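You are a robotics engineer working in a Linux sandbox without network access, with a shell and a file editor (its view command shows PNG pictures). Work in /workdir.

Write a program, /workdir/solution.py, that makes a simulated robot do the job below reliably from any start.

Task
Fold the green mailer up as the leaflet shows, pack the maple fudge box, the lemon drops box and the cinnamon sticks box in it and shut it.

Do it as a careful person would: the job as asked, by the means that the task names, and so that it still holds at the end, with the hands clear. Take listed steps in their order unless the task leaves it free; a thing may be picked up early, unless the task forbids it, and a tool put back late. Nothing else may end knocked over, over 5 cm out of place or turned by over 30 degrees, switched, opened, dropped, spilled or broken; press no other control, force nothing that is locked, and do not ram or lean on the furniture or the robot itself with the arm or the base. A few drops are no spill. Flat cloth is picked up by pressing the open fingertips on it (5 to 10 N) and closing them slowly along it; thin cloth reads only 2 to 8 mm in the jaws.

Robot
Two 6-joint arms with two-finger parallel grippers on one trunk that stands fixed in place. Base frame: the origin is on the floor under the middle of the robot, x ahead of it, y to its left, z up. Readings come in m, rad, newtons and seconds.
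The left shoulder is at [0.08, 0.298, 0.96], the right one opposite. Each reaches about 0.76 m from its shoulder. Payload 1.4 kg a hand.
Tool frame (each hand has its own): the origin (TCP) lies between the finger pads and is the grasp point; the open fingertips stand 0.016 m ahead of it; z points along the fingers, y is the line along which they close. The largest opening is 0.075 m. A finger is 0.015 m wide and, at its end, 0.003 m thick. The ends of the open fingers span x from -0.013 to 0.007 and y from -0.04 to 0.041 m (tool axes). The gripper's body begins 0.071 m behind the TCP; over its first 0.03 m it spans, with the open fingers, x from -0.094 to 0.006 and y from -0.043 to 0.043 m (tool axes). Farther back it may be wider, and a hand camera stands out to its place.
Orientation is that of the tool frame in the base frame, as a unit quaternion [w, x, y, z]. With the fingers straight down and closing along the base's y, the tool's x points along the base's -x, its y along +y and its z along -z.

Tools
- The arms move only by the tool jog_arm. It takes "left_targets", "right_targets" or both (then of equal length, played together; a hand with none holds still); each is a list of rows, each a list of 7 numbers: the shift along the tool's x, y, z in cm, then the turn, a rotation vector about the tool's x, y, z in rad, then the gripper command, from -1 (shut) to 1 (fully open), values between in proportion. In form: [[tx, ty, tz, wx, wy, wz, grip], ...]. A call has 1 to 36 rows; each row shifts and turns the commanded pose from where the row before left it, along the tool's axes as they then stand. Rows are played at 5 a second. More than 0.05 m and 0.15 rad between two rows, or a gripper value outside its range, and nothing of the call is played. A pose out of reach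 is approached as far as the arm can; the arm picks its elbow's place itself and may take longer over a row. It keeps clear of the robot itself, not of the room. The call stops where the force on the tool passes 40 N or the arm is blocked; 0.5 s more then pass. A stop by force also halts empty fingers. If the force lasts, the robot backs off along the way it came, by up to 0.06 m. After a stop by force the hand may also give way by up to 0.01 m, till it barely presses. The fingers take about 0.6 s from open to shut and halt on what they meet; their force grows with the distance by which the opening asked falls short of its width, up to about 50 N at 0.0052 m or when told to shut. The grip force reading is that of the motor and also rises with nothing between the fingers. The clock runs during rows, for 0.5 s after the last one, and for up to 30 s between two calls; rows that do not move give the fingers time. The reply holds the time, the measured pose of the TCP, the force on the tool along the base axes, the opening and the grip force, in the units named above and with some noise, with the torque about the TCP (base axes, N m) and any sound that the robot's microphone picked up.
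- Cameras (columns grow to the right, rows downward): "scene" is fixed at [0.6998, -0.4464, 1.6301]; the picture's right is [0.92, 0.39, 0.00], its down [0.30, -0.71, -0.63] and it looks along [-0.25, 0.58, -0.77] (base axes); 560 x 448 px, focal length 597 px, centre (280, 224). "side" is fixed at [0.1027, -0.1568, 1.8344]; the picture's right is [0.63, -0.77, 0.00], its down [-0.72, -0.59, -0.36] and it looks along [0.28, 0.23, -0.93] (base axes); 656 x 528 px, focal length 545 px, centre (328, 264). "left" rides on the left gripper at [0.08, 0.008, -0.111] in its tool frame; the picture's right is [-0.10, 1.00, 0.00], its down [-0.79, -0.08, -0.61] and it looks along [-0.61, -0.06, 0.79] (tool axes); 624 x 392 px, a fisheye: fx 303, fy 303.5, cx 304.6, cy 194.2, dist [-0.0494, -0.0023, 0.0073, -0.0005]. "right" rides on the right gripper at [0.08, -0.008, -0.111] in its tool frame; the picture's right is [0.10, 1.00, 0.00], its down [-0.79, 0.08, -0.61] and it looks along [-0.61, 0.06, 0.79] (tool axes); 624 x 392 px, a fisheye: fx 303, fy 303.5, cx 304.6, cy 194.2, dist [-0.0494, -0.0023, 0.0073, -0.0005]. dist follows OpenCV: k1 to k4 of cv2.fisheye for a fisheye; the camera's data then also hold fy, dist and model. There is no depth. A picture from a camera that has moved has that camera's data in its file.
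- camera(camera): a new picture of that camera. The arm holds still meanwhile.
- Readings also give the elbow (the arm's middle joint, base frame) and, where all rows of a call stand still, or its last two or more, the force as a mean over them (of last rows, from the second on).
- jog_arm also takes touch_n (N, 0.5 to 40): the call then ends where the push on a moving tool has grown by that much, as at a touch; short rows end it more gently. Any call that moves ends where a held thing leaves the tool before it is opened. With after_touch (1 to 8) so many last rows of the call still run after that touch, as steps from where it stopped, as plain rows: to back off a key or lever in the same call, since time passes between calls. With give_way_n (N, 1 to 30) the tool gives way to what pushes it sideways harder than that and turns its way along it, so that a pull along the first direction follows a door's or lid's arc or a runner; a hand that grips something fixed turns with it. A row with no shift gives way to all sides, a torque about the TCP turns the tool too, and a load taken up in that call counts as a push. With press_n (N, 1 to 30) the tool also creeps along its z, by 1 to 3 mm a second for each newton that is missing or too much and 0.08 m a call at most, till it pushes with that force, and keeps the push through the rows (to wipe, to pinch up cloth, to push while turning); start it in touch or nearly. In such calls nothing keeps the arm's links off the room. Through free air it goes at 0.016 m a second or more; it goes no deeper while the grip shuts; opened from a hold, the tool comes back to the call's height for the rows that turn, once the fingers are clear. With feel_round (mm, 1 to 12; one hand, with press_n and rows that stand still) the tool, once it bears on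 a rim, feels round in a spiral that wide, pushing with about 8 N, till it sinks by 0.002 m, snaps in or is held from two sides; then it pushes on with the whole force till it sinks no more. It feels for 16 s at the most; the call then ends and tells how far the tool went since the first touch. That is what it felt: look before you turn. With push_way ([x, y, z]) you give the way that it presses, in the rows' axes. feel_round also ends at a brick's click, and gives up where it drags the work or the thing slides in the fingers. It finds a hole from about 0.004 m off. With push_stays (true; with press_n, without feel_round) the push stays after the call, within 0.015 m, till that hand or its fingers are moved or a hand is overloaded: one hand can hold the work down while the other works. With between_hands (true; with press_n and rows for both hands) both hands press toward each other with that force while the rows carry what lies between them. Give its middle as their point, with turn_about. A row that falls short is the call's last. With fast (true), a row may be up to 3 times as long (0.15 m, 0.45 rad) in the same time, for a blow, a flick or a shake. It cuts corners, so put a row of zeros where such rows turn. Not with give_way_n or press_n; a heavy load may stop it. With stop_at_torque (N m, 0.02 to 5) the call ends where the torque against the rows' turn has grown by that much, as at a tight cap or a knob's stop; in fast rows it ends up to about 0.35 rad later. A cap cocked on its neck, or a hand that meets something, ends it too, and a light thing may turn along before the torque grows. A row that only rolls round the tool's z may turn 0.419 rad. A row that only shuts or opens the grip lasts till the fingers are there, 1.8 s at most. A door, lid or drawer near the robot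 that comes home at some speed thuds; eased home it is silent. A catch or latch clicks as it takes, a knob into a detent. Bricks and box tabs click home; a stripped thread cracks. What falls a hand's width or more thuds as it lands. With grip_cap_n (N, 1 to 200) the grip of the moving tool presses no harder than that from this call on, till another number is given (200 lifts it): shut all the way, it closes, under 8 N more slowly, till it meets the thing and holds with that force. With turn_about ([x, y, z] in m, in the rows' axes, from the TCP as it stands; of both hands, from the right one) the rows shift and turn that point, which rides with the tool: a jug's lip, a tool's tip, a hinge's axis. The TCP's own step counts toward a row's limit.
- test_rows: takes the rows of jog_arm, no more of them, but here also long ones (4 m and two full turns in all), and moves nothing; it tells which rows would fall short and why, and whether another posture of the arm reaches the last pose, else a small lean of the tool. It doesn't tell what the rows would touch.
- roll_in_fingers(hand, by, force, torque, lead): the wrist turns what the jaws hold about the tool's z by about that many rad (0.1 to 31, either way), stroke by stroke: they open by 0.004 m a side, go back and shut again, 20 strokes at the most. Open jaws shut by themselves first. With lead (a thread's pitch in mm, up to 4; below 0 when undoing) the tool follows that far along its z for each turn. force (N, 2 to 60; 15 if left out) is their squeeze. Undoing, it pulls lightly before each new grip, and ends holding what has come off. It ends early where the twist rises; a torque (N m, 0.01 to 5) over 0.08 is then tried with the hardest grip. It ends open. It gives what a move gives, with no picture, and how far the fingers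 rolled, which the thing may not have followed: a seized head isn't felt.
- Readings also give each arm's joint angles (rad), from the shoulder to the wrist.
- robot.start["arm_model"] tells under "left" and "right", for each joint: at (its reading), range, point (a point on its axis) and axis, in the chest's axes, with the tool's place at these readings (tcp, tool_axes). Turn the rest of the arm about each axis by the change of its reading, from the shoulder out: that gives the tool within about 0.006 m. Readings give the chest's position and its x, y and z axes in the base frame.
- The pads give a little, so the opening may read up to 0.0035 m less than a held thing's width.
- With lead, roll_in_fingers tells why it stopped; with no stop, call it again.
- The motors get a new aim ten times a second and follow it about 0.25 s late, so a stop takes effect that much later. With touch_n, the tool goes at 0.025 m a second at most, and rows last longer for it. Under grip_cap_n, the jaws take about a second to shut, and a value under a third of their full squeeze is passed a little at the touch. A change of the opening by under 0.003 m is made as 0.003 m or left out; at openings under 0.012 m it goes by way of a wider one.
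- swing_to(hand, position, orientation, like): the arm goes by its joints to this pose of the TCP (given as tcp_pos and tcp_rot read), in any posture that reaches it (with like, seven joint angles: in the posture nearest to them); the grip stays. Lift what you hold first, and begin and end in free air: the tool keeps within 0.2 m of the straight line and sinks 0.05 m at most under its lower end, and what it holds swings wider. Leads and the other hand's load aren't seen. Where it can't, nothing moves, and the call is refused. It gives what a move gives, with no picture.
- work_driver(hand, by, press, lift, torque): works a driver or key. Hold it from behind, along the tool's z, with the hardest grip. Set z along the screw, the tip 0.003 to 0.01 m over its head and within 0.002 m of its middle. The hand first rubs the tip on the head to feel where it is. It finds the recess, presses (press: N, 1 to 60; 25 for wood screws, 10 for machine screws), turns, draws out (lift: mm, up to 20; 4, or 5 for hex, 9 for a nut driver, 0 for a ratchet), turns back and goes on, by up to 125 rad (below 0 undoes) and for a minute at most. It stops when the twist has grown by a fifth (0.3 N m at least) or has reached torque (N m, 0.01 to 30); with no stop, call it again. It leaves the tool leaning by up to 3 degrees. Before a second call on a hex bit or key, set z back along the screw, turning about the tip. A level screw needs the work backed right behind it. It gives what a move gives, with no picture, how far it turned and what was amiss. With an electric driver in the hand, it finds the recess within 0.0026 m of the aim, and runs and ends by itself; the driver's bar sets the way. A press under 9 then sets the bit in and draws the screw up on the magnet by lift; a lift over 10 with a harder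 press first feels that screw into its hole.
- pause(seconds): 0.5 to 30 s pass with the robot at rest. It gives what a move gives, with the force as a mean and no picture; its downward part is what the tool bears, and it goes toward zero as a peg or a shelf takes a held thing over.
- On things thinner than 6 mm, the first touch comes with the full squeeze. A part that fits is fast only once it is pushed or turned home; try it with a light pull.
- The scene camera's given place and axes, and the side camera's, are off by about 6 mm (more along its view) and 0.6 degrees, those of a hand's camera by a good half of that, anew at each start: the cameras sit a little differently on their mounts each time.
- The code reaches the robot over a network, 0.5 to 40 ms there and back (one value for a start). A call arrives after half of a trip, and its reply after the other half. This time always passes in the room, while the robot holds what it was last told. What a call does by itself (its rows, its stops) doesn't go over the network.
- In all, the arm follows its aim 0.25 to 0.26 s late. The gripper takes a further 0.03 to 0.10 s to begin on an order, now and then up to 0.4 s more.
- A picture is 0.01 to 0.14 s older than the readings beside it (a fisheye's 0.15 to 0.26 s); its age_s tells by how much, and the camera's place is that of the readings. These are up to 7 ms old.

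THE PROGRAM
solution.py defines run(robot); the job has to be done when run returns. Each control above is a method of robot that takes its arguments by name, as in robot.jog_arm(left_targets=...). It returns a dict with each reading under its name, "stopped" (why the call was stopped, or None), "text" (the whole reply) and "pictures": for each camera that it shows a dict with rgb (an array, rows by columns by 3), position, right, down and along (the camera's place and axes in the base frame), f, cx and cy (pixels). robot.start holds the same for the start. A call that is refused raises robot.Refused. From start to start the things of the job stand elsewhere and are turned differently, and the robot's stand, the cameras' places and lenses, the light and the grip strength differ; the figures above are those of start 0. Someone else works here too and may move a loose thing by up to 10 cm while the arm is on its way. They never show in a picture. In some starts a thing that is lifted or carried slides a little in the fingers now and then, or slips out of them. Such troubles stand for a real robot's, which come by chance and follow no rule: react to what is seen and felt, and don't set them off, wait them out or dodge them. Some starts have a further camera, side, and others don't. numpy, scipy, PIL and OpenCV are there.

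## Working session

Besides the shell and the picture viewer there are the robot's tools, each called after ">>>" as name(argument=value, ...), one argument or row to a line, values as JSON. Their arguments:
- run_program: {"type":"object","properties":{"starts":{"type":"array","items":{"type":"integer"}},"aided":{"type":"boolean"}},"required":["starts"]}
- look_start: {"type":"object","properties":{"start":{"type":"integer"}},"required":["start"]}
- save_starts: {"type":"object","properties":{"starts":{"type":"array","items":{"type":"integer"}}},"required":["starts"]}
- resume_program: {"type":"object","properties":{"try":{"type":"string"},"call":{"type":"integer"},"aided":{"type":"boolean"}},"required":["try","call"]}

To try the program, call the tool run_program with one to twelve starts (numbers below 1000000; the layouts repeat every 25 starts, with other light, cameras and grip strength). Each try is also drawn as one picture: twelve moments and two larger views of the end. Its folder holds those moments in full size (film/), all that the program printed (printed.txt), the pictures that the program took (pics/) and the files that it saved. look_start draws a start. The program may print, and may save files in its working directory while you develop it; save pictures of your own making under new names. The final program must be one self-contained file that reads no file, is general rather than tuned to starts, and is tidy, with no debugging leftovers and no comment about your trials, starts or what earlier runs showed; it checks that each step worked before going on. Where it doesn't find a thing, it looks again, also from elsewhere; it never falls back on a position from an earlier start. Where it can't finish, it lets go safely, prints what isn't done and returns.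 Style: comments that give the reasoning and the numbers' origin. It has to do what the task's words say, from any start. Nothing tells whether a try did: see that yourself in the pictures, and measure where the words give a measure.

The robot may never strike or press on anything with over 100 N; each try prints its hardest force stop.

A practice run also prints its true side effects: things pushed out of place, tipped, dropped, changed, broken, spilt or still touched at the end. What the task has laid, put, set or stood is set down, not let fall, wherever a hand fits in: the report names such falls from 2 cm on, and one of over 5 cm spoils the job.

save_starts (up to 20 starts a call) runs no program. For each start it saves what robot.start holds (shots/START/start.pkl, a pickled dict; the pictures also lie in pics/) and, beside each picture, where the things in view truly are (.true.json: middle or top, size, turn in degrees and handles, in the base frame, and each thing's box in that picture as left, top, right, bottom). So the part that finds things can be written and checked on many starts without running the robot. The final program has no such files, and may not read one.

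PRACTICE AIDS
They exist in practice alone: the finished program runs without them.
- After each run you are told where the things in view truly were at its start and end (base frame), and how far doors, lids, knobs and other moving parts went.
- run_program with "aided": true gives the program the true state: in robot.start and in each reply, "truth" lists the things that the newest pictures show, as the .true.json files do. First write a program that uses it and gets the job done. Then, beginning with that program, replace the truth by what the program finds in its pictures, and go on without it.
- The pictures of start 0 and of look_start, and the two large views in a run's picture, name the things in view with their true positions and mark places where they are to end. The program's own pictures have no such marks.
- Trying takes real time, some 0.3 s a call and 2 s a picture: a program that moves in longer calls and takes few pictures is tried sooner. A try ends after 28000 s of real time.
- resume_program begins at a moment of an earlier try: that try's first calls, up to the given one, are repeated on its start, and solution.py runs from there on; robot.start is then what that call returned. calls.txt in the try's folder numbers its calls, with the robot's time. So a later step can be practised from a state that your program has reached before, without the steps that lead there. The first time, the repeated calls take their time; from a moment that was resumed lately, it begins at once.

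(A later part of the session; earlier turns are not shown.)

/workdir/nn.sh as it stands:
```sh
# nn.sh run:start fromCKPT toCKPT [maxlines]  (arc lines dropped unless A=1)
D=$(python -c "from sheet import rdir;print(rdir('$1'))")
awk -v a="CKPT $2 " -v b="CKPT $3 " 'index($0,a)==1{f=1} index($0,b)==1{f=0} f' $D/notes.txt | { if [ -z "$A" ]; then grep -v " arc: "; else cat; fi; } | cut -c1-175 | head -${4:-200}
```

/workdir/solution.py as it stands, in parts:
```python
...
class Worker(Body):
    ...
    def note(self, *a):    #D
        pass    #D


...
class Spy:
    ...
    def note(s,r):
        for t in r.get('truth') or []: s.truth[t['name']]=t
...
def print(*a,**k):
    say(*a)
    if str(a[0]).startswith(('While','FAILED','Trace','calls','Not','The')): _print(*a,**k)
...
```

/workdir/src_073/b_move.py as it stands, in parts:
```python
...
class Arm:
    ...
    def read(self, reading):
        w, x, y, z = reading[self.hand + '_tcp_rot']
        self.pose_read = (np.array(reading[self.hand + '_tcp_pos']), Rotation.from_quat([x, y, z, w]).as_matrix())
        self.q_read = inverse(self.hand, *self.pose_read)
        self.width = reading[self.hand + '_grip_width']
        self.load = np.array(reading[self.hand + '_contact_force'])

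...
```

>>> resume_program(
  try="073_start79",
  call=736,
  aided=true,
)

```text
start 79: the program ran to its end; ended at 1113 s after 91 calls; force stops 0; side effects: none; picture: runs/075_start79/film.png
truly, at the start (base frame, m): green mailer middle [0.417, -0.141, 0.751], turned -80.0 degrees; maple fudge box middle [0.342, -0.53, 0.774], turned -90.0 degrees; green mailer inside top [0.421, -0.141, 0.753], turned -80.0 degrees; lemon drops box middle [0.43, -0.53, 0.774], turned -90.0 degrees; cinnamon sticks box middle [0.518, -0.53, 0.774], turned -90.0 degrees; green mailer left front ear middle [0.308, -0.043, 0.751], turned to -0.0 degrees (shut 90.0, open 0.0); green mailer front wall middle [0.327, -0.157, 0.751], turned to 0.0 degrees (shut 90.0, open 0.0); green mailer left outer wall middle [0.395, -0.014, 0.751], turned to -0.0 degrees (shut 90.0, open 0.0); green mailer left wall top middle [0.388, 0.024, 0.751], turned to 0.0 degrees (shut 90.0, open 0.0); green mailer left inner wall middle [0.382, 0.062, 0.751], turned to 0.0 degrees (shut 90.0, open 0.0); green mailer left back ear middle [0.487, -0.012, 0.751], turned to 0.0 degrees (shut 90.0, open 0.0); green mailer right front ear middle [0.347, -0.27, 0.751], turned to -0.0 degrees (shut 90.0, open 0.0); green mailer right inner wall middle [0.452, -0.344, 0.751], turned to 0.0 degrees (shut 90.0, open 0.0); presents board middle [0.43, -0.53, 0.758], turned -90.0 degrees; green mailer back wall middle [0.508, -0.126, 0.751], turned to -0.0 degrees (shut 90.0, open 0.0); green mailer right wall top middle [0.446, -0.307, 0.751], turned to 0.0 degrees (shut 90.0, open 0.0)
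truly, at the end (base frame, m): green mailer middle [0.367, -0.008, 0.751], turned -93.0 degrees; maple fudge box middle [0.342, -0.53, 0.774], turned -90.0 degrees; lemon drops box middle [0.43, -0.53, 0.774], turned -90.0 degrees; cinnamon sticks box middle [0.518, -0.53, 0.774], turned -90.0 degrees; presents board middle [0.43, -0.53, 0.758], turned -90.0 degrees; blue gym shorts middle [0.47, 0.498, 0.785], its own corners (two of the hem, then the upper outer ends) [[0.501, 0.541, 0.755], [0.403, 0.521, 0.755], [0.404, 0.559, 0.774], [0.48, 0.608, 0.756]], the middle of its top edge [0.384, 0.496, 0.807], 21% lying open; shallow washing basket middle [0.46, 0.49, 0.772], turned 0.0 degrees
truly, parts that move: green mailer left front ear turns from 90 (shut) to 0 (open) degrees: -0 at the start, -0 to 90 on the way, 89.5 at the end; green mailer front wall turns from 90 (shut) to 0 (open) degrees: 0 at the start, 0 to 89.2 on the way, 89.1 at the end; green mailer left outer wall turns from 90 (shut) to 0 (open) degrees: -0 at the start, -0 to 90.3 on the way, 89.7 at the end; green mailer left wall top turns from 90 (shut) to 0 (open) degrees: 0 at the start, 0 to 79.8 on the way, 78.8 at the end; green mailer left inner wall turns from 90 (shut) to 0 (open) degrees: 0 at the start, 0 to 101 on the way, 100.5 at the end; green mailer left back ear turns from 90 (shut) to 0 (open) degrees: 0 at the start, 0 to 89.6 on the way, 89.6 at the end; green mailer right front ear turns from 90 (shut) to 0 (open) degrees: -0 at the start, -0 to 91.4 on the way, 89.5 at the end; green mailer right inner wall turns from 90 (shut) to 0 (open) degrees: 0 at the start, 0 to 119.3 on the way, 99.6 at the end
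calls 827 wall 130 cpu 2
```

```bash
cd /workdir; A=1 sh nn.sh 75 B2 Br 80 | tail -32
```

```text
CKPT B2 call 736 clock 998.5 wall 1
   look 743 left 1  [0 -2 0] [-3 4 0] 
  750 hold: off [0 1 0] w 9.0 F [1 0 7] front=89 back=90 lid=-35 feL=90 beL=90 outerL=90 topL=80 innerL=101 feR=91 beR=89 wingR~-2 innerR~8 moved [3 4 0]
--- outer R roll_strip right 7
   look 753 right 1  [0 1 1] [-3 4 0] 
table 0.0008
  760 arc: off [8 3 -2] F [8 3 -2] Ft [-9 -3 2]  moved [1 4 0]
  761 arc: off [10 7 -3] F [9 2 -1] Ft [-11 -3 1] innerR=14 moved [-5 7 1]
  763 arc: off [-5 -4 0] F [4 2 -3] Ft [-5 -2 1] outerR=4 topR=7 innerR=26 moved [-8 8 0]
  766 arc: off [-13 -3 2] F [2 -1 -4] Ft [-5 -5 2] outerR=11 topR=10 innerR=32 moved [-8 8 0]
  769 arc: off [-10 2 1] F [2 0 -3] Ft [-3 -6 1] outerR=26 topR=12 innerR=35 moved [-8 8 1]
  773 arc: off [-9 2 0] F [2 1 -3] Ft [-3 -4 1] outerR=61 topR=8 innerR=27 moved [-8 8 1]
  777 arc: off [-5 2 -1] F [4 -4 -1] Ft [-1 -4 1] outerR=90 moved [-8 8 1]
  782 arc: off [-10 2 0] F [-2 6 -1] Ft [1 -4 0] outerR=71 topR=3 innerR=17 moved [-8 8 1]
  786 arc: off [-9 2 2] F [-1 -1 2] Ft [-1 -3 0] outerR=48 topR=1 innerR=14 moved [-8 8 1]
  788 arc: off [-10 1 2] F [1 1 3] Ft [-1 -4 0]  moved [-8 8 1]
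  791 arc: off [-6 0 -2] w 30.0 F [1 0 -4] Ft [-1 -4 1] outerR=64 moved [-8 8 1]
  793 arc: off [-8 2 1] w 59.9 F [3 -4 0] outerR=83 moved [-8 8 1]
  795 arc: off [-1 1 0] w 74.5 F [6 -3 2] Ft [0 -3 -2] beR=91 outerR=90 topR=9 innerR=24 moved [-8 8 1]
  796 arc: off [2 0 3] w 74.3 F [7 -4 4] Ft [-3 -1 -2] topR=27 innerR=35 moved [-8 8 1]
  798 arc: off [-18 4 3] w 74.6 F [3 -3 2] Ft [3 -5 -3] topR=65 innerR=31 moved [-8 8 1]
  800 arc: off [-15 5 2] w 74.8 F [0 2 6] topR=87 innerR=33 moved [-8 8 1]
  801 arc: off [-15 3 3] w 59.8 F [0 1 3] feR=90 outerR=89 topR=98 innerR=37 moved [-8 8 1]
  802 arc: off [-17 3 0] w 48.0 F [0 -2 3] innerR=54 moved [-8 8 1]
  803 arc: off [-20 4 1] w 36.4 F [-5 2 0] innerR=64 moved [-8 8 1]
  804 arc: off [-10 3 4] w 18.5 F [5 -3 3] outerR=90 topR=84 innerR=82 moved [-2 8 1]
  806 shut: off [-10 3 4] w 18.1 F [3 0 5] topR=82 innerR=84 moved [-2 8 1]
  808 rock: off [-2 1 3] w 14.7 F [5 0 6] topR=68 innerR=112 moved [-4 7 0]
  809 shut: off [-6 1 -1] w 9.0 F [-3 4 -1] topR=60 innerR=119 moved [-4 7 0]
  KEY 815 heard click, click
  815 down18 clicks 2 g 17.8: off [-7 -1 -4] w 9.9 F [4 -1 21] Ft [-3 0 -10] topR=80 innerR=100 moved [-4 7 0]
   822 see0 447/504 ['outer R 90'] [-3 2 0]  | 
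```

```bash
cd /workdir; ls; cat mk.sh; echo ----; cat mkt.sh; echo ----; wc -l src/*; cat x_run.py
```

```text
T.pkl
a.txt
b.txt
cam.py
ed.py
feas.py
jt58.pkl
leaf.pkl
lib.py
lint.py
looks.pkl
mk.sh
mkt.sh
nn.sh
o1.txt
o2.txt
off.py
old
p1.py
p2.py
pics
pp.py
runs
sheet.py
shots
slerp.py
solution.py
src
src_062
src_065
src_066
src_070
src_071
src_073
src_old1
start0
t1.py
t10.py
t11.py
t12.py
t13.py
t14.py
t15.py
t16.py
t17.py
t18.py
t19.py
t2.py
t20.py
t21.py
t22.py
t23.py
t24.py
t25.py
t26.py
t27.py
t28.py
t29.py
t3.py
t30.py
t31.py
t32.py
t33.py
t34.py
t35.py
t36.py
t37.py
t38.py
t39.py
t4.py
t40.py
t41.py
t42.py
t43.py
t44.py
t45.py
t46.py
t47.py
t48.py
t49.py
t5.py
t50.py
t51.py
t52.py
t53.py
t54.py
t55.py
t56.py
t57.py
t58.py
t59.py
t6.out
t6.py
t60.py
t61.py
t6a.txt
t6b.out
t6b.txt
t7.py
t8.py
t9.py
top.py
tt.py
v
x_aid.py
x_aid2.py
x_f.py
x_p.py
x_run.py
x_t.py
# usage: mk.sh exp.py [run:start/ckpt ...]
cd /workdir; cat src/[a-w]_*.py src/dbg.py $1 > solution.py; shift
for s in "$@"; do D=$(python -c "from sheet import rdir;print(rdir('${s%/*}'))"); echo "CK.append('$(base64 -w0 $D/ck_${s#*/}.pkl)')" >> solution.py; echo $(basename $D) $(grep "CKPT ${s#*/} " $D/notes.txt); done
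python -c "import ast;ast.parse(open('solution.py').read())"
----
# usage: mkt.sh UNTIL [run:start/ckpt ...]
cd /workdir; (cat x_run.py; echo "def main(w): whole(w,'$1')") > x_t.py; shift; sh mk.sh x_t.py "$@"
----
   122 src/a_arm.py
   179 src/b_move.py
    53 src/c_shape.py
   120 src/d_mailer.py
   145 src/dbg.py
   355 src/e_plan.py
   414 src/f_see.py
   125 src/f_things.py
   130 src/g_act.py
   214 src/h_jobs.py
   111 src/i_pack.py
    94 src/j_shut.py
   208 src/k_folds.py
   202 src/l_watch.py
   395 src/m_hands.py
   169 src/n_job.py
  3036 total
def verr(w,st):
    t=tm(w.robot); m=Mailer(st[MAILER]); fr=LOG[-1]['fresh']; ab=lambda n:n.replace('front ear ','fe').replace('back ear ','be').replace(' ','')
    return str(((m.place-t.place)*[1e3,1e3,1/DEG]).round())+' '+' '.join(f"{ab(n)}:{t.angle(n):.0f}>{m.angle(n):.0f}" for n in CREASES if abs(t.angle(n)-m.angle(n))>4 and tname(n) in fr and n[:3]!='top')
def judged(w,k,f,main):
    if w.robot.truth: say(f"   {w.robot.n} see{k} {f.found.sum()}/{len(f.found)}{'' if f.matches else ' NO'}{'' if all(map(f.sure_of,main)) else ' ??'}",[f'{n} {f.state[INDEX[n]]/DEG:.0f}' for n in main],verr(w,f.state),'|',angs(w.robot))
    else: say(f"   {w.robot.n} see{k} {f.found.sum()}/{len(f.found)}{'' if f.matches else ' NO'}{'' if all(map(f.sure_of,main)) else ' ??'}",[f'{n} {f.state[INDEX[n]]/DEG:.0f}' for n in main])
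def aimed(w,box,score,p):
    if not w.robot.truth: return
    b=true_box(w.robot.truth,box.name); say('     aim',round(score,2),((p-b.place)[:2]*1000).round(1),round(((p[2]-b.place[2])/DEG+90)%180-90,1))
Watcher.judged,Watcher.aimed=judged,aimed
_check,_inspect,_locate=Watcher.check,Watcher.inspect,Watcher.locate
def check(w,views):
    h=views[0].name; rel=lambda:loc(w,w.arms[h].pose()[0]); b=rel(); ok=_check(w,views); say('   look',w.robot.n,h,len(views),'' if ok else 'NO MATCH',(rel()-b).round(0),verr(w,w.eyes.state) if w.robot.truth else ''); return ok
def inspect(w,hand,result):
    w.info=dict(before=w.eyes.state.copy(),result=result); _inspect(w,hand,result); w.info=None
def locate(w,box):
    w.info=dict(box=box.name); _locate(w,box); w.info=None
    if w.robot.truth: b=true_box(w.robot.truth,box.name); say('    ',w.robot.n,box.name,box.packed,'true',loc(w,np.r_[b.place[:2],b.bottom]),round((b.place[2]-w.mailer.yaw)/DEG),'tilt',w.robot.truth[box.name+' box']['tilt'],'err',((box.place-b.place)[:2]*1000).round())
Watcher.check,Watcher.inspect,Watcher.locate=check,inspect,locate
def main(w): whole(w)
```

```bash
cd /workdir; cat src/dbg.py; cat src/n_job.py
```

```text
import pickle
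np.set_printoptions(precision=3, suppress=True, linewidth=200, formatter={'float':lambda v:f'{v:.4g}' if abs(v)>1e-4 else '0'})
LOG=[]; PREV={}
class Spy:
    def __init__(s,robot): s.robot=robot; s.start=robot.start; s.Refused=robot.Refused; s.last=robot.start; s.truth={}; s.note(robot.start); s.n=0; s.keys=set()
    def note(s,r):
        for t in r.get('truth') or []: s.truth[t['name']]=t
    def __getattr__(s,k):
        f=getattr(s.robot,k)
        def g(**kw):
            r=f(**kw); s.note(r); s.n+=1
            for a in r:
                if a not in s.start and a not in s.keys and a not in('taken','left_mean force','right_mean force') and not any(x in a for x in('allow a turn','stopped in','out of reach','stops so far')): say('  KEY',s.n,a[:60],str(r[a])[:80]); s.keys.update([a] if 'mean' in a or a in('stopped','text') else [])
            if 'left_tcp_pos' in r: s.last={a:b for a,b in r.items() if a not in('pictures','truth','text')}
            LOG.append(dict(call=k,n=s.n,kw=kw if k=='camera' else None,r=s.last,truth=dict(s.truth),fresh=[t['name'] for t in r.get('truth') or []],pic=r['pictures'][kw['camera']] if k=='camera' else None,text=r.get('text','')[-300:] if k!='camera' else ''))
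            return r
        return g
    def ang(s): return {k[13:]:t['now'] for k,t in s.truth.items() if 'now' in t and abs(t['now'])>0.3}
    def frame(s):
        m=s.truth['green mailer']; return np.array([*m['centre'][:2],0.75]),turn([0,0,m['yaw']*DEG])
def savelog(): pickle.dump(LOG,open('log.pkl','wb'))
def tname(n):
    s={'L':'left ','R':'right '}.get(n[-1],''); n=n[:-2] if s else n
    return 'green mailer '+s+{'front':'front wall','back':'back wall','tuck':'tuck flap','wing':'lid wing','outer':'outer wall','top':'wall top','inner':'inner wall'}.get(n,n)
def true_mailer(tr,fresh=None):
    m=tr['green mailer']; st=np.zeros(6+len(CREASES)); st[:2]=m['centre'][:2]; st[5]=m['yaw']*DEG
    for n in CREASES:
        if tname(n) in tr: st[INDEX[n]]=tr[tname(n)]['now']*DEG
    if fresh:
        ax=turn(st[5]*Z); get=lambda n,k:np.array(tr[tname(n)][k]); has=lambda n:tname(n) in fresh
        def el(n,sg):
            a=ax.T@get(n,'axis')*(-SIDES[n[-1]]); a=a*sg; return np.arctan2(a[2],a[1]*sg)
        for wall,sg in(('back',1),('front',-1)):
            for sd in 'LR':
                if not has(wall) and has(f'{wall} ear {sd}'): st[INDEX[wall]]=el(f'{wall} ear {sd}',sg)
        if not(has('back') or has('back ear L') or has('back ear R')) and has('lid'):
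            a=ax.T@(get('lid','pivot')-[*st[:2],TABLE+.0015]); st[INDEX['back']]=np.arctan2(a[2],a[1]-.0566)
        for sd in 'LR':
            if not has('lid') and has('wing '+sd): st[INDEX['lid']]=(el('wing '+sd,1)+1)%(2*np.pi)-1-st[INDEX['back']]
        for n in ('front','back','lid'):
            if not has(n): tr[tname(n)]={**tr.get(tname(n),{}),'now':round(st[INDEX[n]]/DEG,1)}
        M=Mailer(st); A=[];B=[]
        for n in CREASES:
            if tname(n) in fresh:
                P=PANELS[n]; R,t=M.frames[n]; v=t+R@(P.crease+P.axis*dot(P.middle-P.crease,P.axis))
                if n[:-2] in('outer','top','inner') or n in('front','back','lid','tuck'): A.append(v[:2]-st[:2]); B.append(np.array(tr[tname(n)]['pivot'][:2])-st[:2])
        if A:
            A=np.array(A);B=np.array(B); st[5]+=np.sum(A[:,0]*B[:,1]-A[:,1]*B[:,0])/(np.sum(A*A)+0.004)
    return Mailer(st)
def tm(robot): return true_mailer(robot.truth,LOG[-1]['fresh'] if LOG else [t['name'] for t in robot.start.get('truth') or []])
def angs(robot):
    t=tm(robot); fr=LOG[-1]['fresh'] if LOG else []; ab=lambda n:n.replace('front ear ','fe').replace('back ear ','be').replace(' ','')
    ch=[n for n in CREASES if abs(t.angle(n)-PREV.get(n,0))>1.5]; PREV.update({n:t.angle(n) for n in ch})
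    return ' '.join(f"{ab(n)}{'=' if tname(n) in fr else '~'}{t.angle(n):.0f}" for n in ch)+(f" TILT{robot.truth['green mailer']['tilt']}" if robot.truth['green mailer']['tilt']>1 else '')
def cmp(w,tag=''):
    t=tm(w.robot); m=w.mailer; fr=LOG[-1]['fresh']
    print(tag,'n',w.robot.n,'pose err',((m.state[:2]-t.state[:2])*1000).round(1),round((m.yaw-t.yaw)/DEG,1),{n:(round(t.angle(n),1),round(m.angle(n),1)) for n in CREASES if tname(n) in fr and abs(m.angle(n)-t.angle(n))>1.5})
def sync(w,pose=True):
    t=tm(w.robot)
    fr=LOG[-1]['fresh'] if LOG else [x['name'] for x in w.robot.start.get('truth') or []]
    for n in CREASES: w.eyes.expect({n:t.angle(n)},0.5 if tname(n) in fr else 4)
    if pose:
        for k,s in ((0,0.0007),(1,0.0007),(5,0.003)): w.eyes.reset(k,t.state[k],s)
def loc(w,p): m=w.mailer; return (m.axes.T@(p-m.origin)*1000).round(1)
NOTES=[]
def say(*a):
    NOTES.append(' '.join(map(str,a)))
_print=print
def print(*a,**k):
    say(*a)
    if str(a[0]).startswith(('While','FAILED','Trace','calls','Not','The')): _print(*a,**k)
def _note(w,tag,stroke,step):
    A=w.arms[stroke.hand]; ax=turn(stroke.place[2]*Z); extra=[]
    if 'green mailer' in w.robot.truth:
        t=tm(w.robot); m=w.mailer; extra=[angs(w.robot),*(['moved',mv.round(0)] if np.abs(mv:=np.r_[loc(w,t.origin)[:2],(t.yaw-m.yaw)/DEG]).max()>1.5 else [])]
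    say(f'  {w.robot.n} {tag}: off',(-ax.T@w.miss(stroke,step)*1000).round(0),*(['rot',ro.round(0)] if np.abs(ro:=ax.T@turn_of(A.pose()[1]@stroke.pose(step)[1].T)/DEG).max()>2.5 else []),*(['w',round(A.width*1000,1)] if A.width>0.0005 else []),'F',(ax.T@A.load).round(0),*(['Ft',ft.round(0)] if np.abs(ft:=ax.T@np.linalg.solve(jacobian(stroke.hand,A.q_read).T,A.trim*STIFFNESS)[:3]).max()>2.5 else []),*extra)
Worker.note=_note
def _played(w,paths):
    for key in w.reply:
        if 'hand out of reach' in key: print(key[:10], key[58:], w.reply[key])
    for hand in paths:
        a = w.arms[hand]; e = np.linalg.norm(a.sent[0] - a.pose_read[0]); dq = inverse(hand, *a.sent) - a.q_read
        if w.reply['stopped']: print('  lag', hand, round(e * 1000), dq.round(2))
    if w.reply['stopped']: print('Stopped:', w.reply['stopped'][:70])
Body.played=_played
_views=Worker.views
def _v(w,cameras):
    V=_views(w,cameras); import sys
    for v,l in zip(V,LOG[-len(V):]):
        l['ctx']=dict(by=[sys._getframe(k).f_code.co_name for k in (1,2,3)],arms={h:dict(a.__dict__) for h,a in w.arms.items()},state=w.eyes.state.copy(),spread=w.eyes.spread.astype(np.float32),held=w.holder and w.holder.hand,info=getattr(w,'info',None))
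    return V
Worker.views=_v
def true_box(tr,n):
    b=Box(n); t=tr[n+' box']; b.place=np.array([*t['centre'][:2],t['yaw']*DEG]); b.bottom=t['centre'][2]-0.008; return b
def snap(w,*c):
    for n in c or ('scene',): w.picture(n)
def ckpt(w,name,**extra):
    w.clock=w.reply.get('clock',0)
    d=dict(arms={h:dict(a.__dict__) for h,a in w.arms.items()},eyes={k:v for k,v in w.eyes.__dict__.items() if k!='arms'},room={k:v for k,v in w.room.__dict__.items() if k!='heed'},truth=w.robot.truth,n=w.robot.n,extra=extra,
           boxes=[dict(b.__dict__) for b in w.boxes],holder=w.holder and saveS(w.holder),w={k:v for k,v in w.__dict__.items() if k not in('called','robot','arms','eyes','room','reply','seen','boxes','holder')})
    pickle.dump(d,open(f'ck_{name}.pkl','wb')); say('CKPT',name,'call',w.robot.n,'clock',w.reply.get('clock'),'wall',round(time.time()-T0))
CK=[]; T0=time.time()
def restore(w):
    import base64
    d=min((pickle.loads(base64.b64decode(c)) for c in CK),key=lambda d:sum(np.linalg.norm(d['arms'][h]['pose_read'][0]-w.arms[h].pose_read[0]) for h in HANDS)+abs(d['w'].get('clock',0)-w.robot.start['clock'])*1e-4)
    for h,a in w.arms.items(): a.__dict__.update(d['arms'][h])
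    for b,x in zip(w.boxes,d['boxes']): b.__dict__.update(x)
    w.eyes.__dict__.update(d['eyes']); w.room.__dict__.update(d['room']); w.__dict__.update(d['w']); w.robot.truth={**d['truth'],**w.robot.truth}; w.robot.n=d['n']; w.holder=d['holder'] and loadS(d['holder']); shim(w)
    return d['extra']
def run(robot):
    robot=Spy(robot); w=Packer(robot)
    try: main(w)
    except Failed as e: print('FAILED',e)
    except Exception:
        import traceback; print(traceback.format_exc())
    finally:
        try: w.hands_off()
        except Exception:
            import traceback; print(traceback.format_exc())
        print('calls',robot.n,'wall',round(time.time()-T0),'cpu',round(time.process_time())); savelog(); open('notes.txt','w').write('\n'.join(NOTES)+'\n')
def whole(w,until=None):
    T=[('survey',w.survey),('calib',w.calibrate)]
    for s,folds in (('F',FRONT),('A',WALLS),('B',RIGHT_SIDE),('C',None),('D',LID)):
        if folds:
            T+=[(s,lambda f=folds:w.make_room_for(f))]+[(f'{s}{k}',lambda f=f,l=folds[k+1:]:w.make(f,l)) for k,f in enumerate(folds)]+[(s+'r',w.release)]
        else: T+=[(s,w.prepare_packing)]+[(f'C{k}',lambda k=k:w.pack(w.boxes[k],k)) for k in range(3)]
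    T+=[('end',lambda:[[w.park(h) for h in HANDS],w.wait(3),w.inspect('left',{'lid':w.mailer.angle('lid')}),w.make(LID[-1],[]),print('The END')])]
    at=restore(w)['at'] if CK and w.robot.start['clock']>0 else 'survey'
    for name,f in T[[n for n,_ in T].index(at):]:
        ckpt(w,name,at=name)
        if name==until: break
        f()
def saveS(S):
    return dict(hand=S.hand,R=S.R,tip=S.tip,shift=S.shift,place=S.place,score=S.score,steps=[{**vars(s),'mailer':s.mailer.state,'against':None} for s in S.steps])
def loadS(d):
    S=Stroke.__new__(Stroke); S.press=18; S.__dict__.update(d); S.steps=[Step(**{**s,'mailer':Mailer(s['mailer'])}) for s in d['steps']]; return S
VERBOSE=False
def need(ok):
    if not ok: raise Failed('need')
def shim(w):
    if w.room.edges: w.room.set_edges(w.room.edges)
    if 'board' in w.room.blocks:
        for b in w.boxes:
            if b.place is not None and not b.packed: w.put(b,b.place)


# ------------------------------------------------------------------ the job
class Packer(Hands):
    chance = np.random.default_rng(0)

    def relocate(self, search, things, pressed=False):
        """Slides the mailer to the first place that a search offers and to which there is a way."""
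        for _ in range(4):
            self.release()
            legs = plan_slide(self.room, self.mailer, search, things, pressed)
            if legs is None:
                break
            print('relocate', [([s.hand for s in S], *way[-1][:2].round(3).tolist(), round(way[-1][2] / DEG), t) for S, way, t in legs])    #D
            try:
                for strokes, way, tilted in legs:
                    self.slide(strokes, way, tilted)
                    self.review(strokes[-1].hand, {})
                return True
            except Failed as trouble:
                print(f'While moving the mailer: {trouble}.')
                self.review(strokes[-1].hand, {})
        return False

    def make_room_for(self, folds):
        """One place for all these folds if there is any, else one for the first few."""
        counts = sorted({min(len(folds), n) for n in (99, 5, 3, 1)}, reverse=True)
        if not any(self.relocate(folding_places, folds[:n], pressed) for pressed in (False, True)[int(self.mailer.flat()):] for n in counts):
            raise NoPlace(f'there is no place at which the {folds[0].name} can be folded')

    def review(self, hand, result):
        """Inspects the mailer; if it is not made out, once more with both hands out of the way."""
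        try:
            self.inspect(hand, result)
        except Failed as trouble:
            print(f'While looking: {trouble}.')
            self.hands_off()
            self.inspect(other(hand), result)

    def ready(self, fold, tries):
        """Gives a stroke for a fold, if there is one here; the other hand then holds the mailer, if that is needed."""
        def jobs():    # after some tries, the next best strokes get their turn
            found = fold.jobs(self.mailer.placed())
            for job in found:
                job.cost = job.cost + self.chance.uniform(0, 0.002 * max(tries - 2, 0))
            return found
        if self.holder and fold.holds and other(self.holder.hand) in fold.hands:
            rest = self.bulk(self.holder.hand)
            for stroke in best_strokes(self.room, jobs(), other(self.holder.hand), self.mailer.place, rest, 3):
                if apart(stroke.bulk(), rest) > 0.012:
                    return stroke
        self.release()
        _, stroke, hold = best_pair(self.room, jobs(), fold.holds and fold.holds(self.mailer.placed()), self.mailer.place, fold.hands)
        if hold:
            self.park(stroke.hand)
            self.grab(hold)
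        return stroke

    def make(self, fold, later):
        """Works on a crease until the pictures show it folded and, if it locks, until it has been heard to."""
        loose, self.clicks = False, 0
        for tries in range(13):
            if fold.done(self.mailer, tries) and not loose:
                return
            if tries == 12:
                raise Failed(f'the {fold.name} does not stay folded')
            stroke, result = None, {}
            try:
                stroke = self.ready(fold, tries)
                if not stroke:
                    self.make_room_for([fold, *later])
                    continue
                print(f'--- {fold.name} {fold.act} {stroke.hand} {stroke.score * 1000:.0f}')    #D
                result, loose = fold.result, fold.locks
                getattr(self, fold.act)(stroke)
                loose = False
            except NoPlace:
                raise
            except Failed as trouble:
                print(f'While folding the {fold.name}: {trouble}.')
                result = {} if isinstance(trouble, Moved) else result
                if loose and result:    # a strip that looked folded may have sprung open, to about 55 degrees at each crease
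                    self.eyes.expect({name: 55 for name in SUBTREE[fold.name] if self.mailer.angle(name) > 55}, 8)
            self.review(stroke.hand if stroke else self.free_hands()[0], result)
            if fold.done(self.mailer, tries) and not loose:    # what a fold does to the other creases is surer than a poor view of them
                others = {name: angle for name, angle in result.items() if 'ear' in name != fold.name and abs(self.mailer.angle(name) - angle) > 12}
                self.eyes.expect(*((fold.result, 1) if fold.locks else (others, 4)))

    def fold_all(self, folds):
        self.make_room_for(folds)
        for k, fold in enumerate(folds):
            self.make(fold, folds[k + 1:])
        self.release()

    def free(self, box):
        """Draws a box clear of whatever keeps the fingers from it."""
        plan = plan_freeing(self.room, self.mailer, box)
        if plan:
            print('--- free', box.name, plan[0].hand, plan[1][-1])    #D
            try:
                self.draw_box(*plan, box)
            except Failed as trouble:
                print(f'While drawing the {box.name} box clear: {trouble}.')
            self.locate(box)
        return bool(plan)

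    def pack(self, box, level):
        for _ in range(10):
            plan = Transfer(self.mailer, box, level).plan(self.room, self.mailer)
            if not plan:
                if not (self.free(box) or any(self.relocate(packing_places, self.boxes[:n]) for n in range(len(self.boxes), level, -1))):
                    break
                continue
            fetch, put, _ = plan
            print(f'--- {box.name} {plan[0].hand} {plan[0].score * 1000:.0f}', plan[2])    #D
            try:
                self.lift_box(fetch, box)
                self.set_box(put, box)
            except Failed as trouble:
                print(f'While packing the {box.name} box: {trouble}.')
                self.unload(fetch, box)
            self.review(fetch.hand, {})
            self.locate(box)
            if box.packed:
                return
        raise Failed(f'the {box.name} box is not in the mailer')

    def prepare_packing(self):    #D
        for box in self.boxes:    #D
            self.locate(box)    #D
        self.relocate(packing_places, self.boxes)    #D

    def pack_all(self):
        for box in self.boxes:
            self.locate(box)
        self.relocate(packing_places, self.boxes)
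        for level, box in enumerate(self.boxes):
            self.pack(box, level)

    def shut_lid(self):
        self.fold_all(LID)
        for hand in HANDS:
            self.park(hand)
        self.wait(3)    # a lid that is not held by its tuck comes up again
        self.review(HANDS[0], {'lid': self.mailer.angle('lid')})
        self.make(LID[-1], [])

    def hands_off(self):
        """Lets go of everything and takes both hands away."""
        for act in (self.release, *(functools.partial(step, hand) for step in (self.lower_load, self.park) for hand in HANDS)):
            try:
                act()
            except Failed as trouble:
                print(f'While taking the hands away: {trouble}.')


def run(robot):
    packer = Packer(robot)
    steps = [('finding the things', packer.survey), ('calibrating the hands', packer.calibrate),
             ('raising the front wall', lambda: packer.fold_all(FRONT)), ('folding the walls', lambda: packer.fold_all(WALLS)),
             ('folding the right side', lambda: packer.fold_all(RIGHT_SIDE)), ('packing the boxes', packer.pack_all), ('shutting the lid', packer.shut_lid)]
    try:
        while steps:
            steps[0][1]()
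            del steps[0]
        print('The mailer is folded, packed and shut.')
    except Failed as trouble:
        print(f'Stopped, since {trouble}. Not done: {", ".join(name for name, _ in steps)}.')
    packer.hands_off()
```

```bash
cd /workdir; grep -n '#D\|\.note(' src/[a-w]_*.py | grep -v dbg | cut -c1-170; head -30 src/a_arm.py; cat lint.py
```

```text
src/b_move.py:141:            self.played(paths)    #D
src/b_move.py:169:            print('refused', trouble)    #D
src/g_act.py:97:            self.note('arc', stroke, step)
src/g_act.py:129:    def note(self, *a):    #D
src/g_act.py:130:        pass    #D
src/l_watch.py:54:            print('survey', round(seen, 2), [round(f[0], 2) for f in finds])    #D
src/l_watch.py:89:            print('fingers', hand, seated)    #D
src/l_watch.py:157:            self.judged(k, best, main)    #D
src/l_watch.py:183:            print('   locate', box.name, reach, round(score, 2))    #D
src/l_watch.py:196:        self.aimed(box, score, place)    #D
src/m_hands.py:32:        self.note('hold', stroke, down)
src/m_hands.py:71:            for stroke, step in grips.items():    #D
src/m_hands.py:72:                self.note('slid', stroke, step)    #D
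src/m_hands.py:102:        self.note('lifted', stroke, high)
src/m_hands.py:105:        self.note('lowered', stroke, low)
src/m_hands.py:117:            self.note('touch', stroke, wide)
src/m_hands.py:126:        print('press', stroke.press)    #D
src/m_hands.py:131:        print('felt', round(felt / DEG, 1))    #D
src/m_hands.py:146:        self.note('shut', stroke, self.rolled(stroke, 0, arm.width, 0))
src/m_hands.py:152:            self.note('rolled', stroke, part[-1])
src/m_hands.py:187:                self.note('faces', stroke, upright)
src/m_hands.py:191:                self.note('over', stroke, over)
src/m_hands.py:207:        self.note(f'peak{k}', stroke, arc[-1])
src/m_hands.py:224:        self.note('grip', stroke, grip)
src/m_hands.py:240:        self.note('nudged', stroke, arc[-1])
src/m_hands.py:252:            print('table', stroke.shift[2].round(4))    #D
src/m_hands.py:262:            self.note('shut', stroke, shut)
src/m_hands.py:285:        self.note('rock', stroke, at(-7, 0))
src/m_hands.py:294:        self.note(f'down{depth*1000:.0f} clicks {self.clicks} g {self.reply[stroke.hand+"_grip_force"]}', stroke, shut)
src/m_hands.py:305:            self.note('arc', stroke, step)
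src/m_hands.py:309:        self.note('pressed', stroke, arc[-1])
src/m_hands.py:333:        self.note('touch', stroke, low)
src/m_hands.py:335:        print('    height', round(stroke.shift[2] * 1000))    #D
src/m_hands.py:343:        self.note('shut', stroke, low)
src/m_hands.py:380:        self.note('down', stroke, low)
src/n_job.py:14:            print('relocate', [([s.hand for s in S], *way[-1][:2].round(3).tolist(), round(way[-1][2] / DEG), t) for S, way, t in legs])    #D
src/n_job.py:73:                print(f'--- {fold.name} {fold.act} {stroke.hand} {stroke.score * 1000:.0f}')    #D
src/n_job.py:99:            print('--- free', box.name, plan[0].hand, plan[1][-1])    #D
src/n_job.py:115:            print(f'--- {box.name} {plan[0].hand} {plan[0].score * 1000:.0f}', plan[2])    #D
src/n_job.py:128:    def prepare_packing(self):    #D
src/n_job.py:129:        for box in self.boxes:    #D
src/n_job.py:130:            self.locate(box)    #D
src/n_job.py:131:        self.relocate(packing_places, self.boxes)    #D
import copy
import functools
import heapq
import itertools
import time

import cv2
import numpy as np
from scipy.ndimage import gaussian_filter, map_coordinates
from scipy.sparse import csr_matrix
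from scipy.sparse.csgraph import dijkstra
from scipy.spatial.distance import cdist
from scipy.spatial.transform import Rotation, Slerp

X, Y, Z = np.eye(3)
HANDS = ('left', 'right')
DEG = np.pi / 180


class Failed(Exception):
    """A step that could not be done."""


class Moved(Failed):
    """A thing is not where it was, so the step was not begun."""


class NoPlace(Failed):
    """The arms cannot do a step, wherever the mailer is put."""

import ast,builtins,sys,symtable
src=open(sys.argv[1] if len(sys.argv)>1 else 'solution.py').read(); top=symtable.symtable(src,'s','exec'); G={s.get_name() for s in top.get_symbols() if s.is_assigned() or s.is_imported() or s.is_namespace()}|set(dir(builtins))
used=set()
def walk(t):
    for s in t.get_symbols():
        if s.is_referenced(): used.add(s.get_name())
        if s.is_global() and s.is_referenced() and s.get_name() not in G: print('undefined',s.get_name(),'in',t.get_name())
    for c in t.get_children(): walk(c)
walk(top); T=ast.parse(src)
attrs={n.attr for n in ast.walk(T) if isinstance(n,ast.Attribute) and isinstance(n.ctx,ast.Load)}|{n.value for n in ast.walk(T) if isinstance(n,ast.Constant) and isinstance(n.value,str)}
meth={f.name for c in ast.walk(T) if isinstance(c,ast.ClassDef) for f in c.body if isinstance(f,ast.FunctionDef)}; stored={n.attr for n in ast.walk(T) if isinstance(n,ast.Attribute) and isinstance(n.ctx,ast.Store)}
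print('unknown self attrs',{n.attr for n in ast.walk(T) if isinstance(n,ast.Attribute) and isinstance(n.value,ast.Name) and n.value.id in('self','w')}-meth-stored)
print('unused globals',sorted(G-used-set(dir(builtins)))); print('unused methods',sorted(meth-attrs)); print('unused attrs',sorted(stored-attrs))
```

```bash
cd /workdir; cat src/l_watch.py
```

```text
# ------------------------------------------------------------------ looking
FIXED = ('scene', 'side')
# High postures from which the hands' cameras sweep the table: azimuth and wrist pitch of the left arm.
LOOK_ROUND = [((0.5, 1.3), (-0.4, 1.3)), ((1.1, 1.1), (0.05, 0.9))]


class Watcher(Worker):
    """Keeps track of where things are."""

    def __init__(self, robot):
        super().__init__(robot)
        self.boxes, self.missed = [Box(name) for name in BOXES], False

    def look_round(self, postures):
        views = []
        for hand, s in zip(HANDS, (1, -1)):
            self.park(other(hand))
            for azimuth, pitch in postures:
                self.travel(hand, np.r_[s * azimuth, PARK[hand][1:3], pitch, 0, 0])
                views += self.views([hand])
            self.park(hand)
        return self.views(FIXED) + views

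    def adopt(self, views, reach, yaws):
        """Searches each view for the mailer, and fits them one by one, the clearest first. Gives those that fit."""
        finds = [find_mailer([view], self.mailer, reach, yaws) for view in views]
        order, fitting = np.argsort([-score for score, _ in finds]), []
        for k, value, size in zip((0, 1, 5), finds[order[0]][1], (0.02, 0.02, 0.1)):
            self.eyes.reset(k, value, size)
        for k in order:
            fit = self.eyes.fit([views[k]])
            if fit.matches and fit.found.sum() > 40:
                self.eyes.accept(fit.state, fit.spread)
                fitting.append(views[k])
        for view in views:
            view.place(self.eyes.state)
        return fitting

    def survey(self):
        """Finds the blank, the leaflet, the boxes on their board and the table's edge."""
        views = []
        self.eyes.reset(0, 0.4, 0.4)    # the middle of what the arms can reach
        for postures in LOOK_ROUND:
            views += self.look_round(postures)
            if len(self.adopt(views, 0.45, np.arange(-180, 180, 8) * DEG)) < 2:
                continue
            mailer = self.mailer
            seen, leaflet = find_leaflet(views, mailer)
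            _, near = max((find_box(views, box, mailer.place, 0.55, [ON_BOARD]) for box in self.boxes[1:]), key=lambda found: found[0])
            _, board = find_board(views, near)
            finds = [find_box(views, box, board, 0.16, [ON_BOARD]) for box in self.boxes]
            print('survey', round(seen, 2), [round(f[0], 2) for f in finds])    #D
            if min(seen, *(score for score, _ in finds)) > 0.6:
                break
        else:
            raise Failed('the mailer, its leaflet or a box is not to be seen')
        half = np.array([*BOARD[:2], 0]) / 2 + [0.003, 0.003, 0]
        self.room.blocks.update(leaflet=leaflet_block(leaflet), board=(np.r_[board[:2], TABLE], axes_of(board), -half - 0.1 * Z, half + BOARD[2] * Z))
        for box, (_, place) in zip(self.boxes, finds):
            self.put(box, place)
        # the board lies square to the table, and the leaflet faces the front edge
        self.room.set_edges(find_table_edges(views, mailer, board[2] + np.pi * round((leaflet[2] - board[2]) / np.pi)))
        self.room.cleared = mailer.place

    def stack_top(self, box):
        return TABLE + CARD + BOX_HEIGHT * sum(b.packed for b in self.boxes if b is not box)

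    def put(self, box, place):
        """Notes where a box is, which also tells what it lies on."""
        middle, (origin, axes, low, high) = np.r_[place[:2], TABLE + 0.001], self.room.blocks['board']
        box.packed = box_gap(middle, -TRAY * [0.6, 0.6, 0], TRAY * [0.6, 0.6, 1], self.mailer.origin, self.mailer.axes) < 0
        box.place, box.bottom = place, self.stack_top(box) if box.packed else ON_BOARD if box_gap(middle, low, high, origin, axes) < 0 else TABLE
        self.room.blocks[box.name] = box.block()
        if box.packed:
            del self.room.blocks[box.name]

    def calibrate(self):
        """Close views of the flat blank tell each camera's seat on its hand, and how far the joints are from their readings."""
        for hand in HANDS:
            seated = False
            for x, y, spare in ((0, 60, False), (0, 130, True), (0, 0, True), (-110, -60, False), (110, -60, False)):
                if not (seated and spare) and self.view_from([hand], self.mailer.at(x, y, 0), [0.2, 0.23], *(() if x else (-0.1, 0.015))):
                    views = self.views([hand])
                    seated = seated or self.eyes.fit_fingers(views[0])
                    if not self.check(views):
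                        self.inspect(hand, {})
            print('fingers', hand, seated)    #D
            self.park(hand)

    def check(self, views):
        """Corrects the arms and the mailer by pictures, if they show it about where it should be."""
        self.eyes.loosen(0.0007, 0.2)
        return self.believe(self.eyes.fit(views))

    def believe(self, fit):
        if fit.matches:
            self.eyes.accept(fit.state, fit.spread)
        return fit.matches

    def aim(self, stroke):
        """Has a look from where the hand is, and aims its stroke anew."""
        views = self.views([stroke.hand])
        seen = self.check(views)
        if not seen:
            views += self.views(FIXED)
            seen = self.check(views) or self.believe(self.find_again(views, {}))
        self.missed = not seen and not self.missed    # missed twice, with better views in between: it is this view that is poor
        if self.missed or np.abs((self.mailer.place - stroke.place) / [0.015, 0.015, 0.08]).max() > 1:
            raise Moved('the mailer is not where it was')
        stroke.place = self.mailer.place

    def take(self, stroke):
        self.begin(stroke)
        self.aim(stroke)

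    def judge(self, views, result):
        """The best fit among the shapes between the last known one and that which a stroke should have left."""
        before, fits = {name: self.mailer.angle(name) for name in result}, []
        shut = result.get('lid', 0) > 88    # from above, the lid's last degrees hardly show; but a shut lid lies on its stop
        if shut:
            before['lid'] = min(before['lid'], 35)
        span = max([abs(result[name] - before[name]) for name in result], default=0)
        for share in np.linspace(1, 0, 1 + int(np.ceil(span / 22))):
            guess = self.eyes.fork()
            for name in result:
                exact = name.startswith('top') or name == 'lid' and shut and share == 1
                size = 0.5 if exact else np.clip(abs(result[name] - before[name]) / 2, 4, 10)
                guess.expect({name: before[name] + share * (result[name] - before[name])}, size)
            guess.rest(self.holder)
            fits.append(guess.fit(views))
            fits[-1].score += (5 + 20 * shut) * (share == 1)    # most strokes do what they should
            if not shut and fits[0].matches and all(map(fits[0].sure_of, list(result)[:1])):
                break
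        return max(fits, key=lambda fit: fit.score)

    def inspect(self, hand, result):
        """Sees how the mailer stands after a stroke: first from where the hand is, then from better places."""
        self.eyes.stir(result)
        known, main, best = self.eyes, list(result)[:1], None
        for k, aim in enumerate((None, 0.2, 0.45, 0.05)):
            if best:
                self.eyes = known.fork()    # the arm goes round the likeliest shape
                self.eyes.state[MAILER] = best.state[MAILER] if best.matches else self.mailer.bent(result).state
                target = np.mean([self.mailer.on(name, *1000 * PANELS[name].middle) for name in (*main, *main, 'floor')], 0)
                try:
                    hand = self.view_from(self.free_hands(), target, [0.25, 0.3], aim, 0.01) or hand
                finally:
                    self.eyes = known
            if not (best and best.matches):
                fixed = self.views(FIXED)
            views = fixed + self.views([hand])
            best = self.judge(views, result)
            if not best.matches:
                best = max(best, self.find_again(views, result), key=lambda fit: fit.score)
            self.judged(k, best, main)    #D
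            if best.matches and (k > 1 or all(map(best.sure_of, main))):
                return self.eyes.accept(best.state, best.spread)
        raise Failed('the mailer is not to be recognised')

    def find_again(self, views, result):
        """Searches as far round the mailer's last place as someone may have moved it."""
        known, fits = self.eyes, []
        for shape in (known.mailer, known.mailer.bent(result))[:1 + bool(result)]:
            for view in views:
                view.place(known.state)
            self.eyes = known.fork()
            self.eyes.moved_to(find_mailer(views, shape, 0.15, shape.yaw + np.arange(-48, 49, 6) * DEG)[1])
            fits.append(self.judge(views, result))
            self.eyes = known
        return max(fits, key=lambda fit: fit.score)

    def locate(self, box):
        """Looks for a box where it should be, then as far round as it may have been moved, then all over the table."""
        for reach in (0.03, 0.15, 0.5):
            if reach > 0.2:
                views = self.look_round(LOOK_ROUND[0])
            else:
                hand = self.view_from(HANDS, np.r_[box.place[:2], box.bottom], [0.25 + reach / 2, 0.3 + reach / 2], 0.2, 0.02)
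                views = self.views([hand, *FIXED])
            score, place = find_box(views, box, box.place, reach, [box.bottom] if reach < 0.1 else [TABLE, ON_BOARD, self.stack_top(box)], self.room)
            print('   locate', box.name, reach, round(score, 2))    #D
            if score > 0.5:
                break
        else:
            raise Failed(f'the {box.name} box is not to be seen')
        self.put(box, place)

    def aim_at(self, box, stroke):
        """Has a look from above a box, and aims the stroke anew."""
        views = self.views([stroke.hand, *FIXED])
        score, place = find_box(views, box, box.place, 0.11, [box.bottom], self.room)
        score, place = fit_box(views[0], box, place if score > 0.55 else box.place)
        place[2] += np.pi * round((stroke.place[2] - place[2]) / np.pi)
        self.aimed(box, score, place)    #D
        seen = score > 0.15 and np.linalg.norm((place - stroke.place) / [0.028, 0.028, 0.3]) < 1
        self.missed = not seen and not self.missed
        if self.missed:
            raise Moved('it is not where it was')
        if seen:
            box.place = stroke.place = place
```

```bash
cd /workdir; cat > mkf.py <<'E'
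# builds the final file: python mkf.py [out]
import glob,sys,ast,re
out=sys.argv[1] if len(sys.argv)>1 else 'solution.py'
L=[]
for f in sorted(glob.glob('src/[a-w]_*.py')):
    L+=[l for l in open(f).read().split('\n')[:-1] if not l.endswith('#D') and 'self.note(' not in l]
s=open('src/head.txt').read()+'\n'.join(L)+'\n'
s=re.sub(r'\n\n\n+(    def )',r'\n\n\1',s); s=re.sub(r'\n{4,}','\n\n\n',s)
ast.parse(s); open(out,'w').write(s); print(len(s.split('\n')),'lines')
E
cat > src/head.txt <<'E'
"""Folds the green mailer, packs the three boxes in it and shuts it.

The mailer is modelled as rigid panels joined by creases. One Kalman filter holds its place and crease angles, the
cameras' mounting errors and the errors of the arms' readings; it is fed by fitting the model's edges to pictures.
Each fold is a stroke that is planned with the model, for reach and clearance, carried out, and then looked at; it
is repeated until the crease stays folded. Where the arms cannot reach a stroke, they slide the mailer over the table.

Lengths are in m and angles in rad, except that places on the mailer are given in mm and crease angles in degrees.
"""
E
python mkf.py fin.py; python lint.py fin.py; sed -n 130,179p src/b_move.py; sh mk.sh x_run.py
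```

```text
2856 lines
unknown self attrs {'chance'}
unused globals ['Panel', 'run']
unused methods []
unused attrs ['load']
        """Plays waypoints of one or both hands; the shorter list waits at its end."""
        n, self.stopped = max(map(len, paths.values())), None
        rows = {hand: [] for hand in paths}
        for k in range(n):
            new = {hand: self.arms[hand].rows(*path[min(k, len(path) - 1)]) for hand, path in paths.items()}
            for hand, r in new.items():
                rows[hand] += r + [[0.0] * 6 + r[-1][6:]] * (max(map(len, new.values())) - len(r))
        for k in range(0, max(map(len, rows.values())), 36):
            self.call('jog_arm', **{hand + '_targets': r[k:k + 36] for hand, r in rows.items()}, **options)
            for hand in paths:
                self.arms[hand].lost |= any(key.startswith(hand + ' hand out of reach') for key in self.reply)
            self.played(paths)    #D
            if self.reply['stopped']:
                reason = self.reply['stopped']
                self.resume([hand for hand in HANDS if hand not in paths])
                self.stopped = reason
                return False
            if any(self.arms[hand].lost for hand in paths):
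                for hand in paths:
                    if self.arms[hand].lost:
                        self.recover(hand)
                return False
        return True

    def resume(self, resting):
        """A stop takes the push off both arms; a resting hand that held the mailer down presses again."""
        pushes = {hand: (*arm.wanted, arm.opening, arm.force) for hand, arm in self.arms.items() if hand in resting and arm.force.any()}
        for arm in self.arms.values():
            arm.restart()
        for hand, push in pushes.items():
            any(self.move(hand, *push, least=3) for _ in range(3))

    def recover(self, hand):
        """Makes the commanded pose a known one again, by swinging to where the tool is."""
        arm = self.arms[hand]
        try:
            self.call('swing_to', hand=hand, position=self.reply[hand + '_tcp_pos'], orientation=self.reply[hand + '_tcp_rot'],
                      like=self.reply[hand + '_joint angles'])
        except Failed as trouble:
            print('refused', trouble)    #D
            return    # the arm stays marked, and is tried again before its next way
        arm.restart()
        arm.lost = False

    def move(self, hand, p=None, R=None, opening=None, force=NO_FORCE, step=0.03, least=1, **options):
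        return self.play({hand: self.arms[hand].line(p, R, opening, np.asarray(force, float), step, least)}, **options)

    def picture(self, camera):
        self.called = time.monotonic()
        return self.robot.camera(camera=camera)['pictures'][camera]
```

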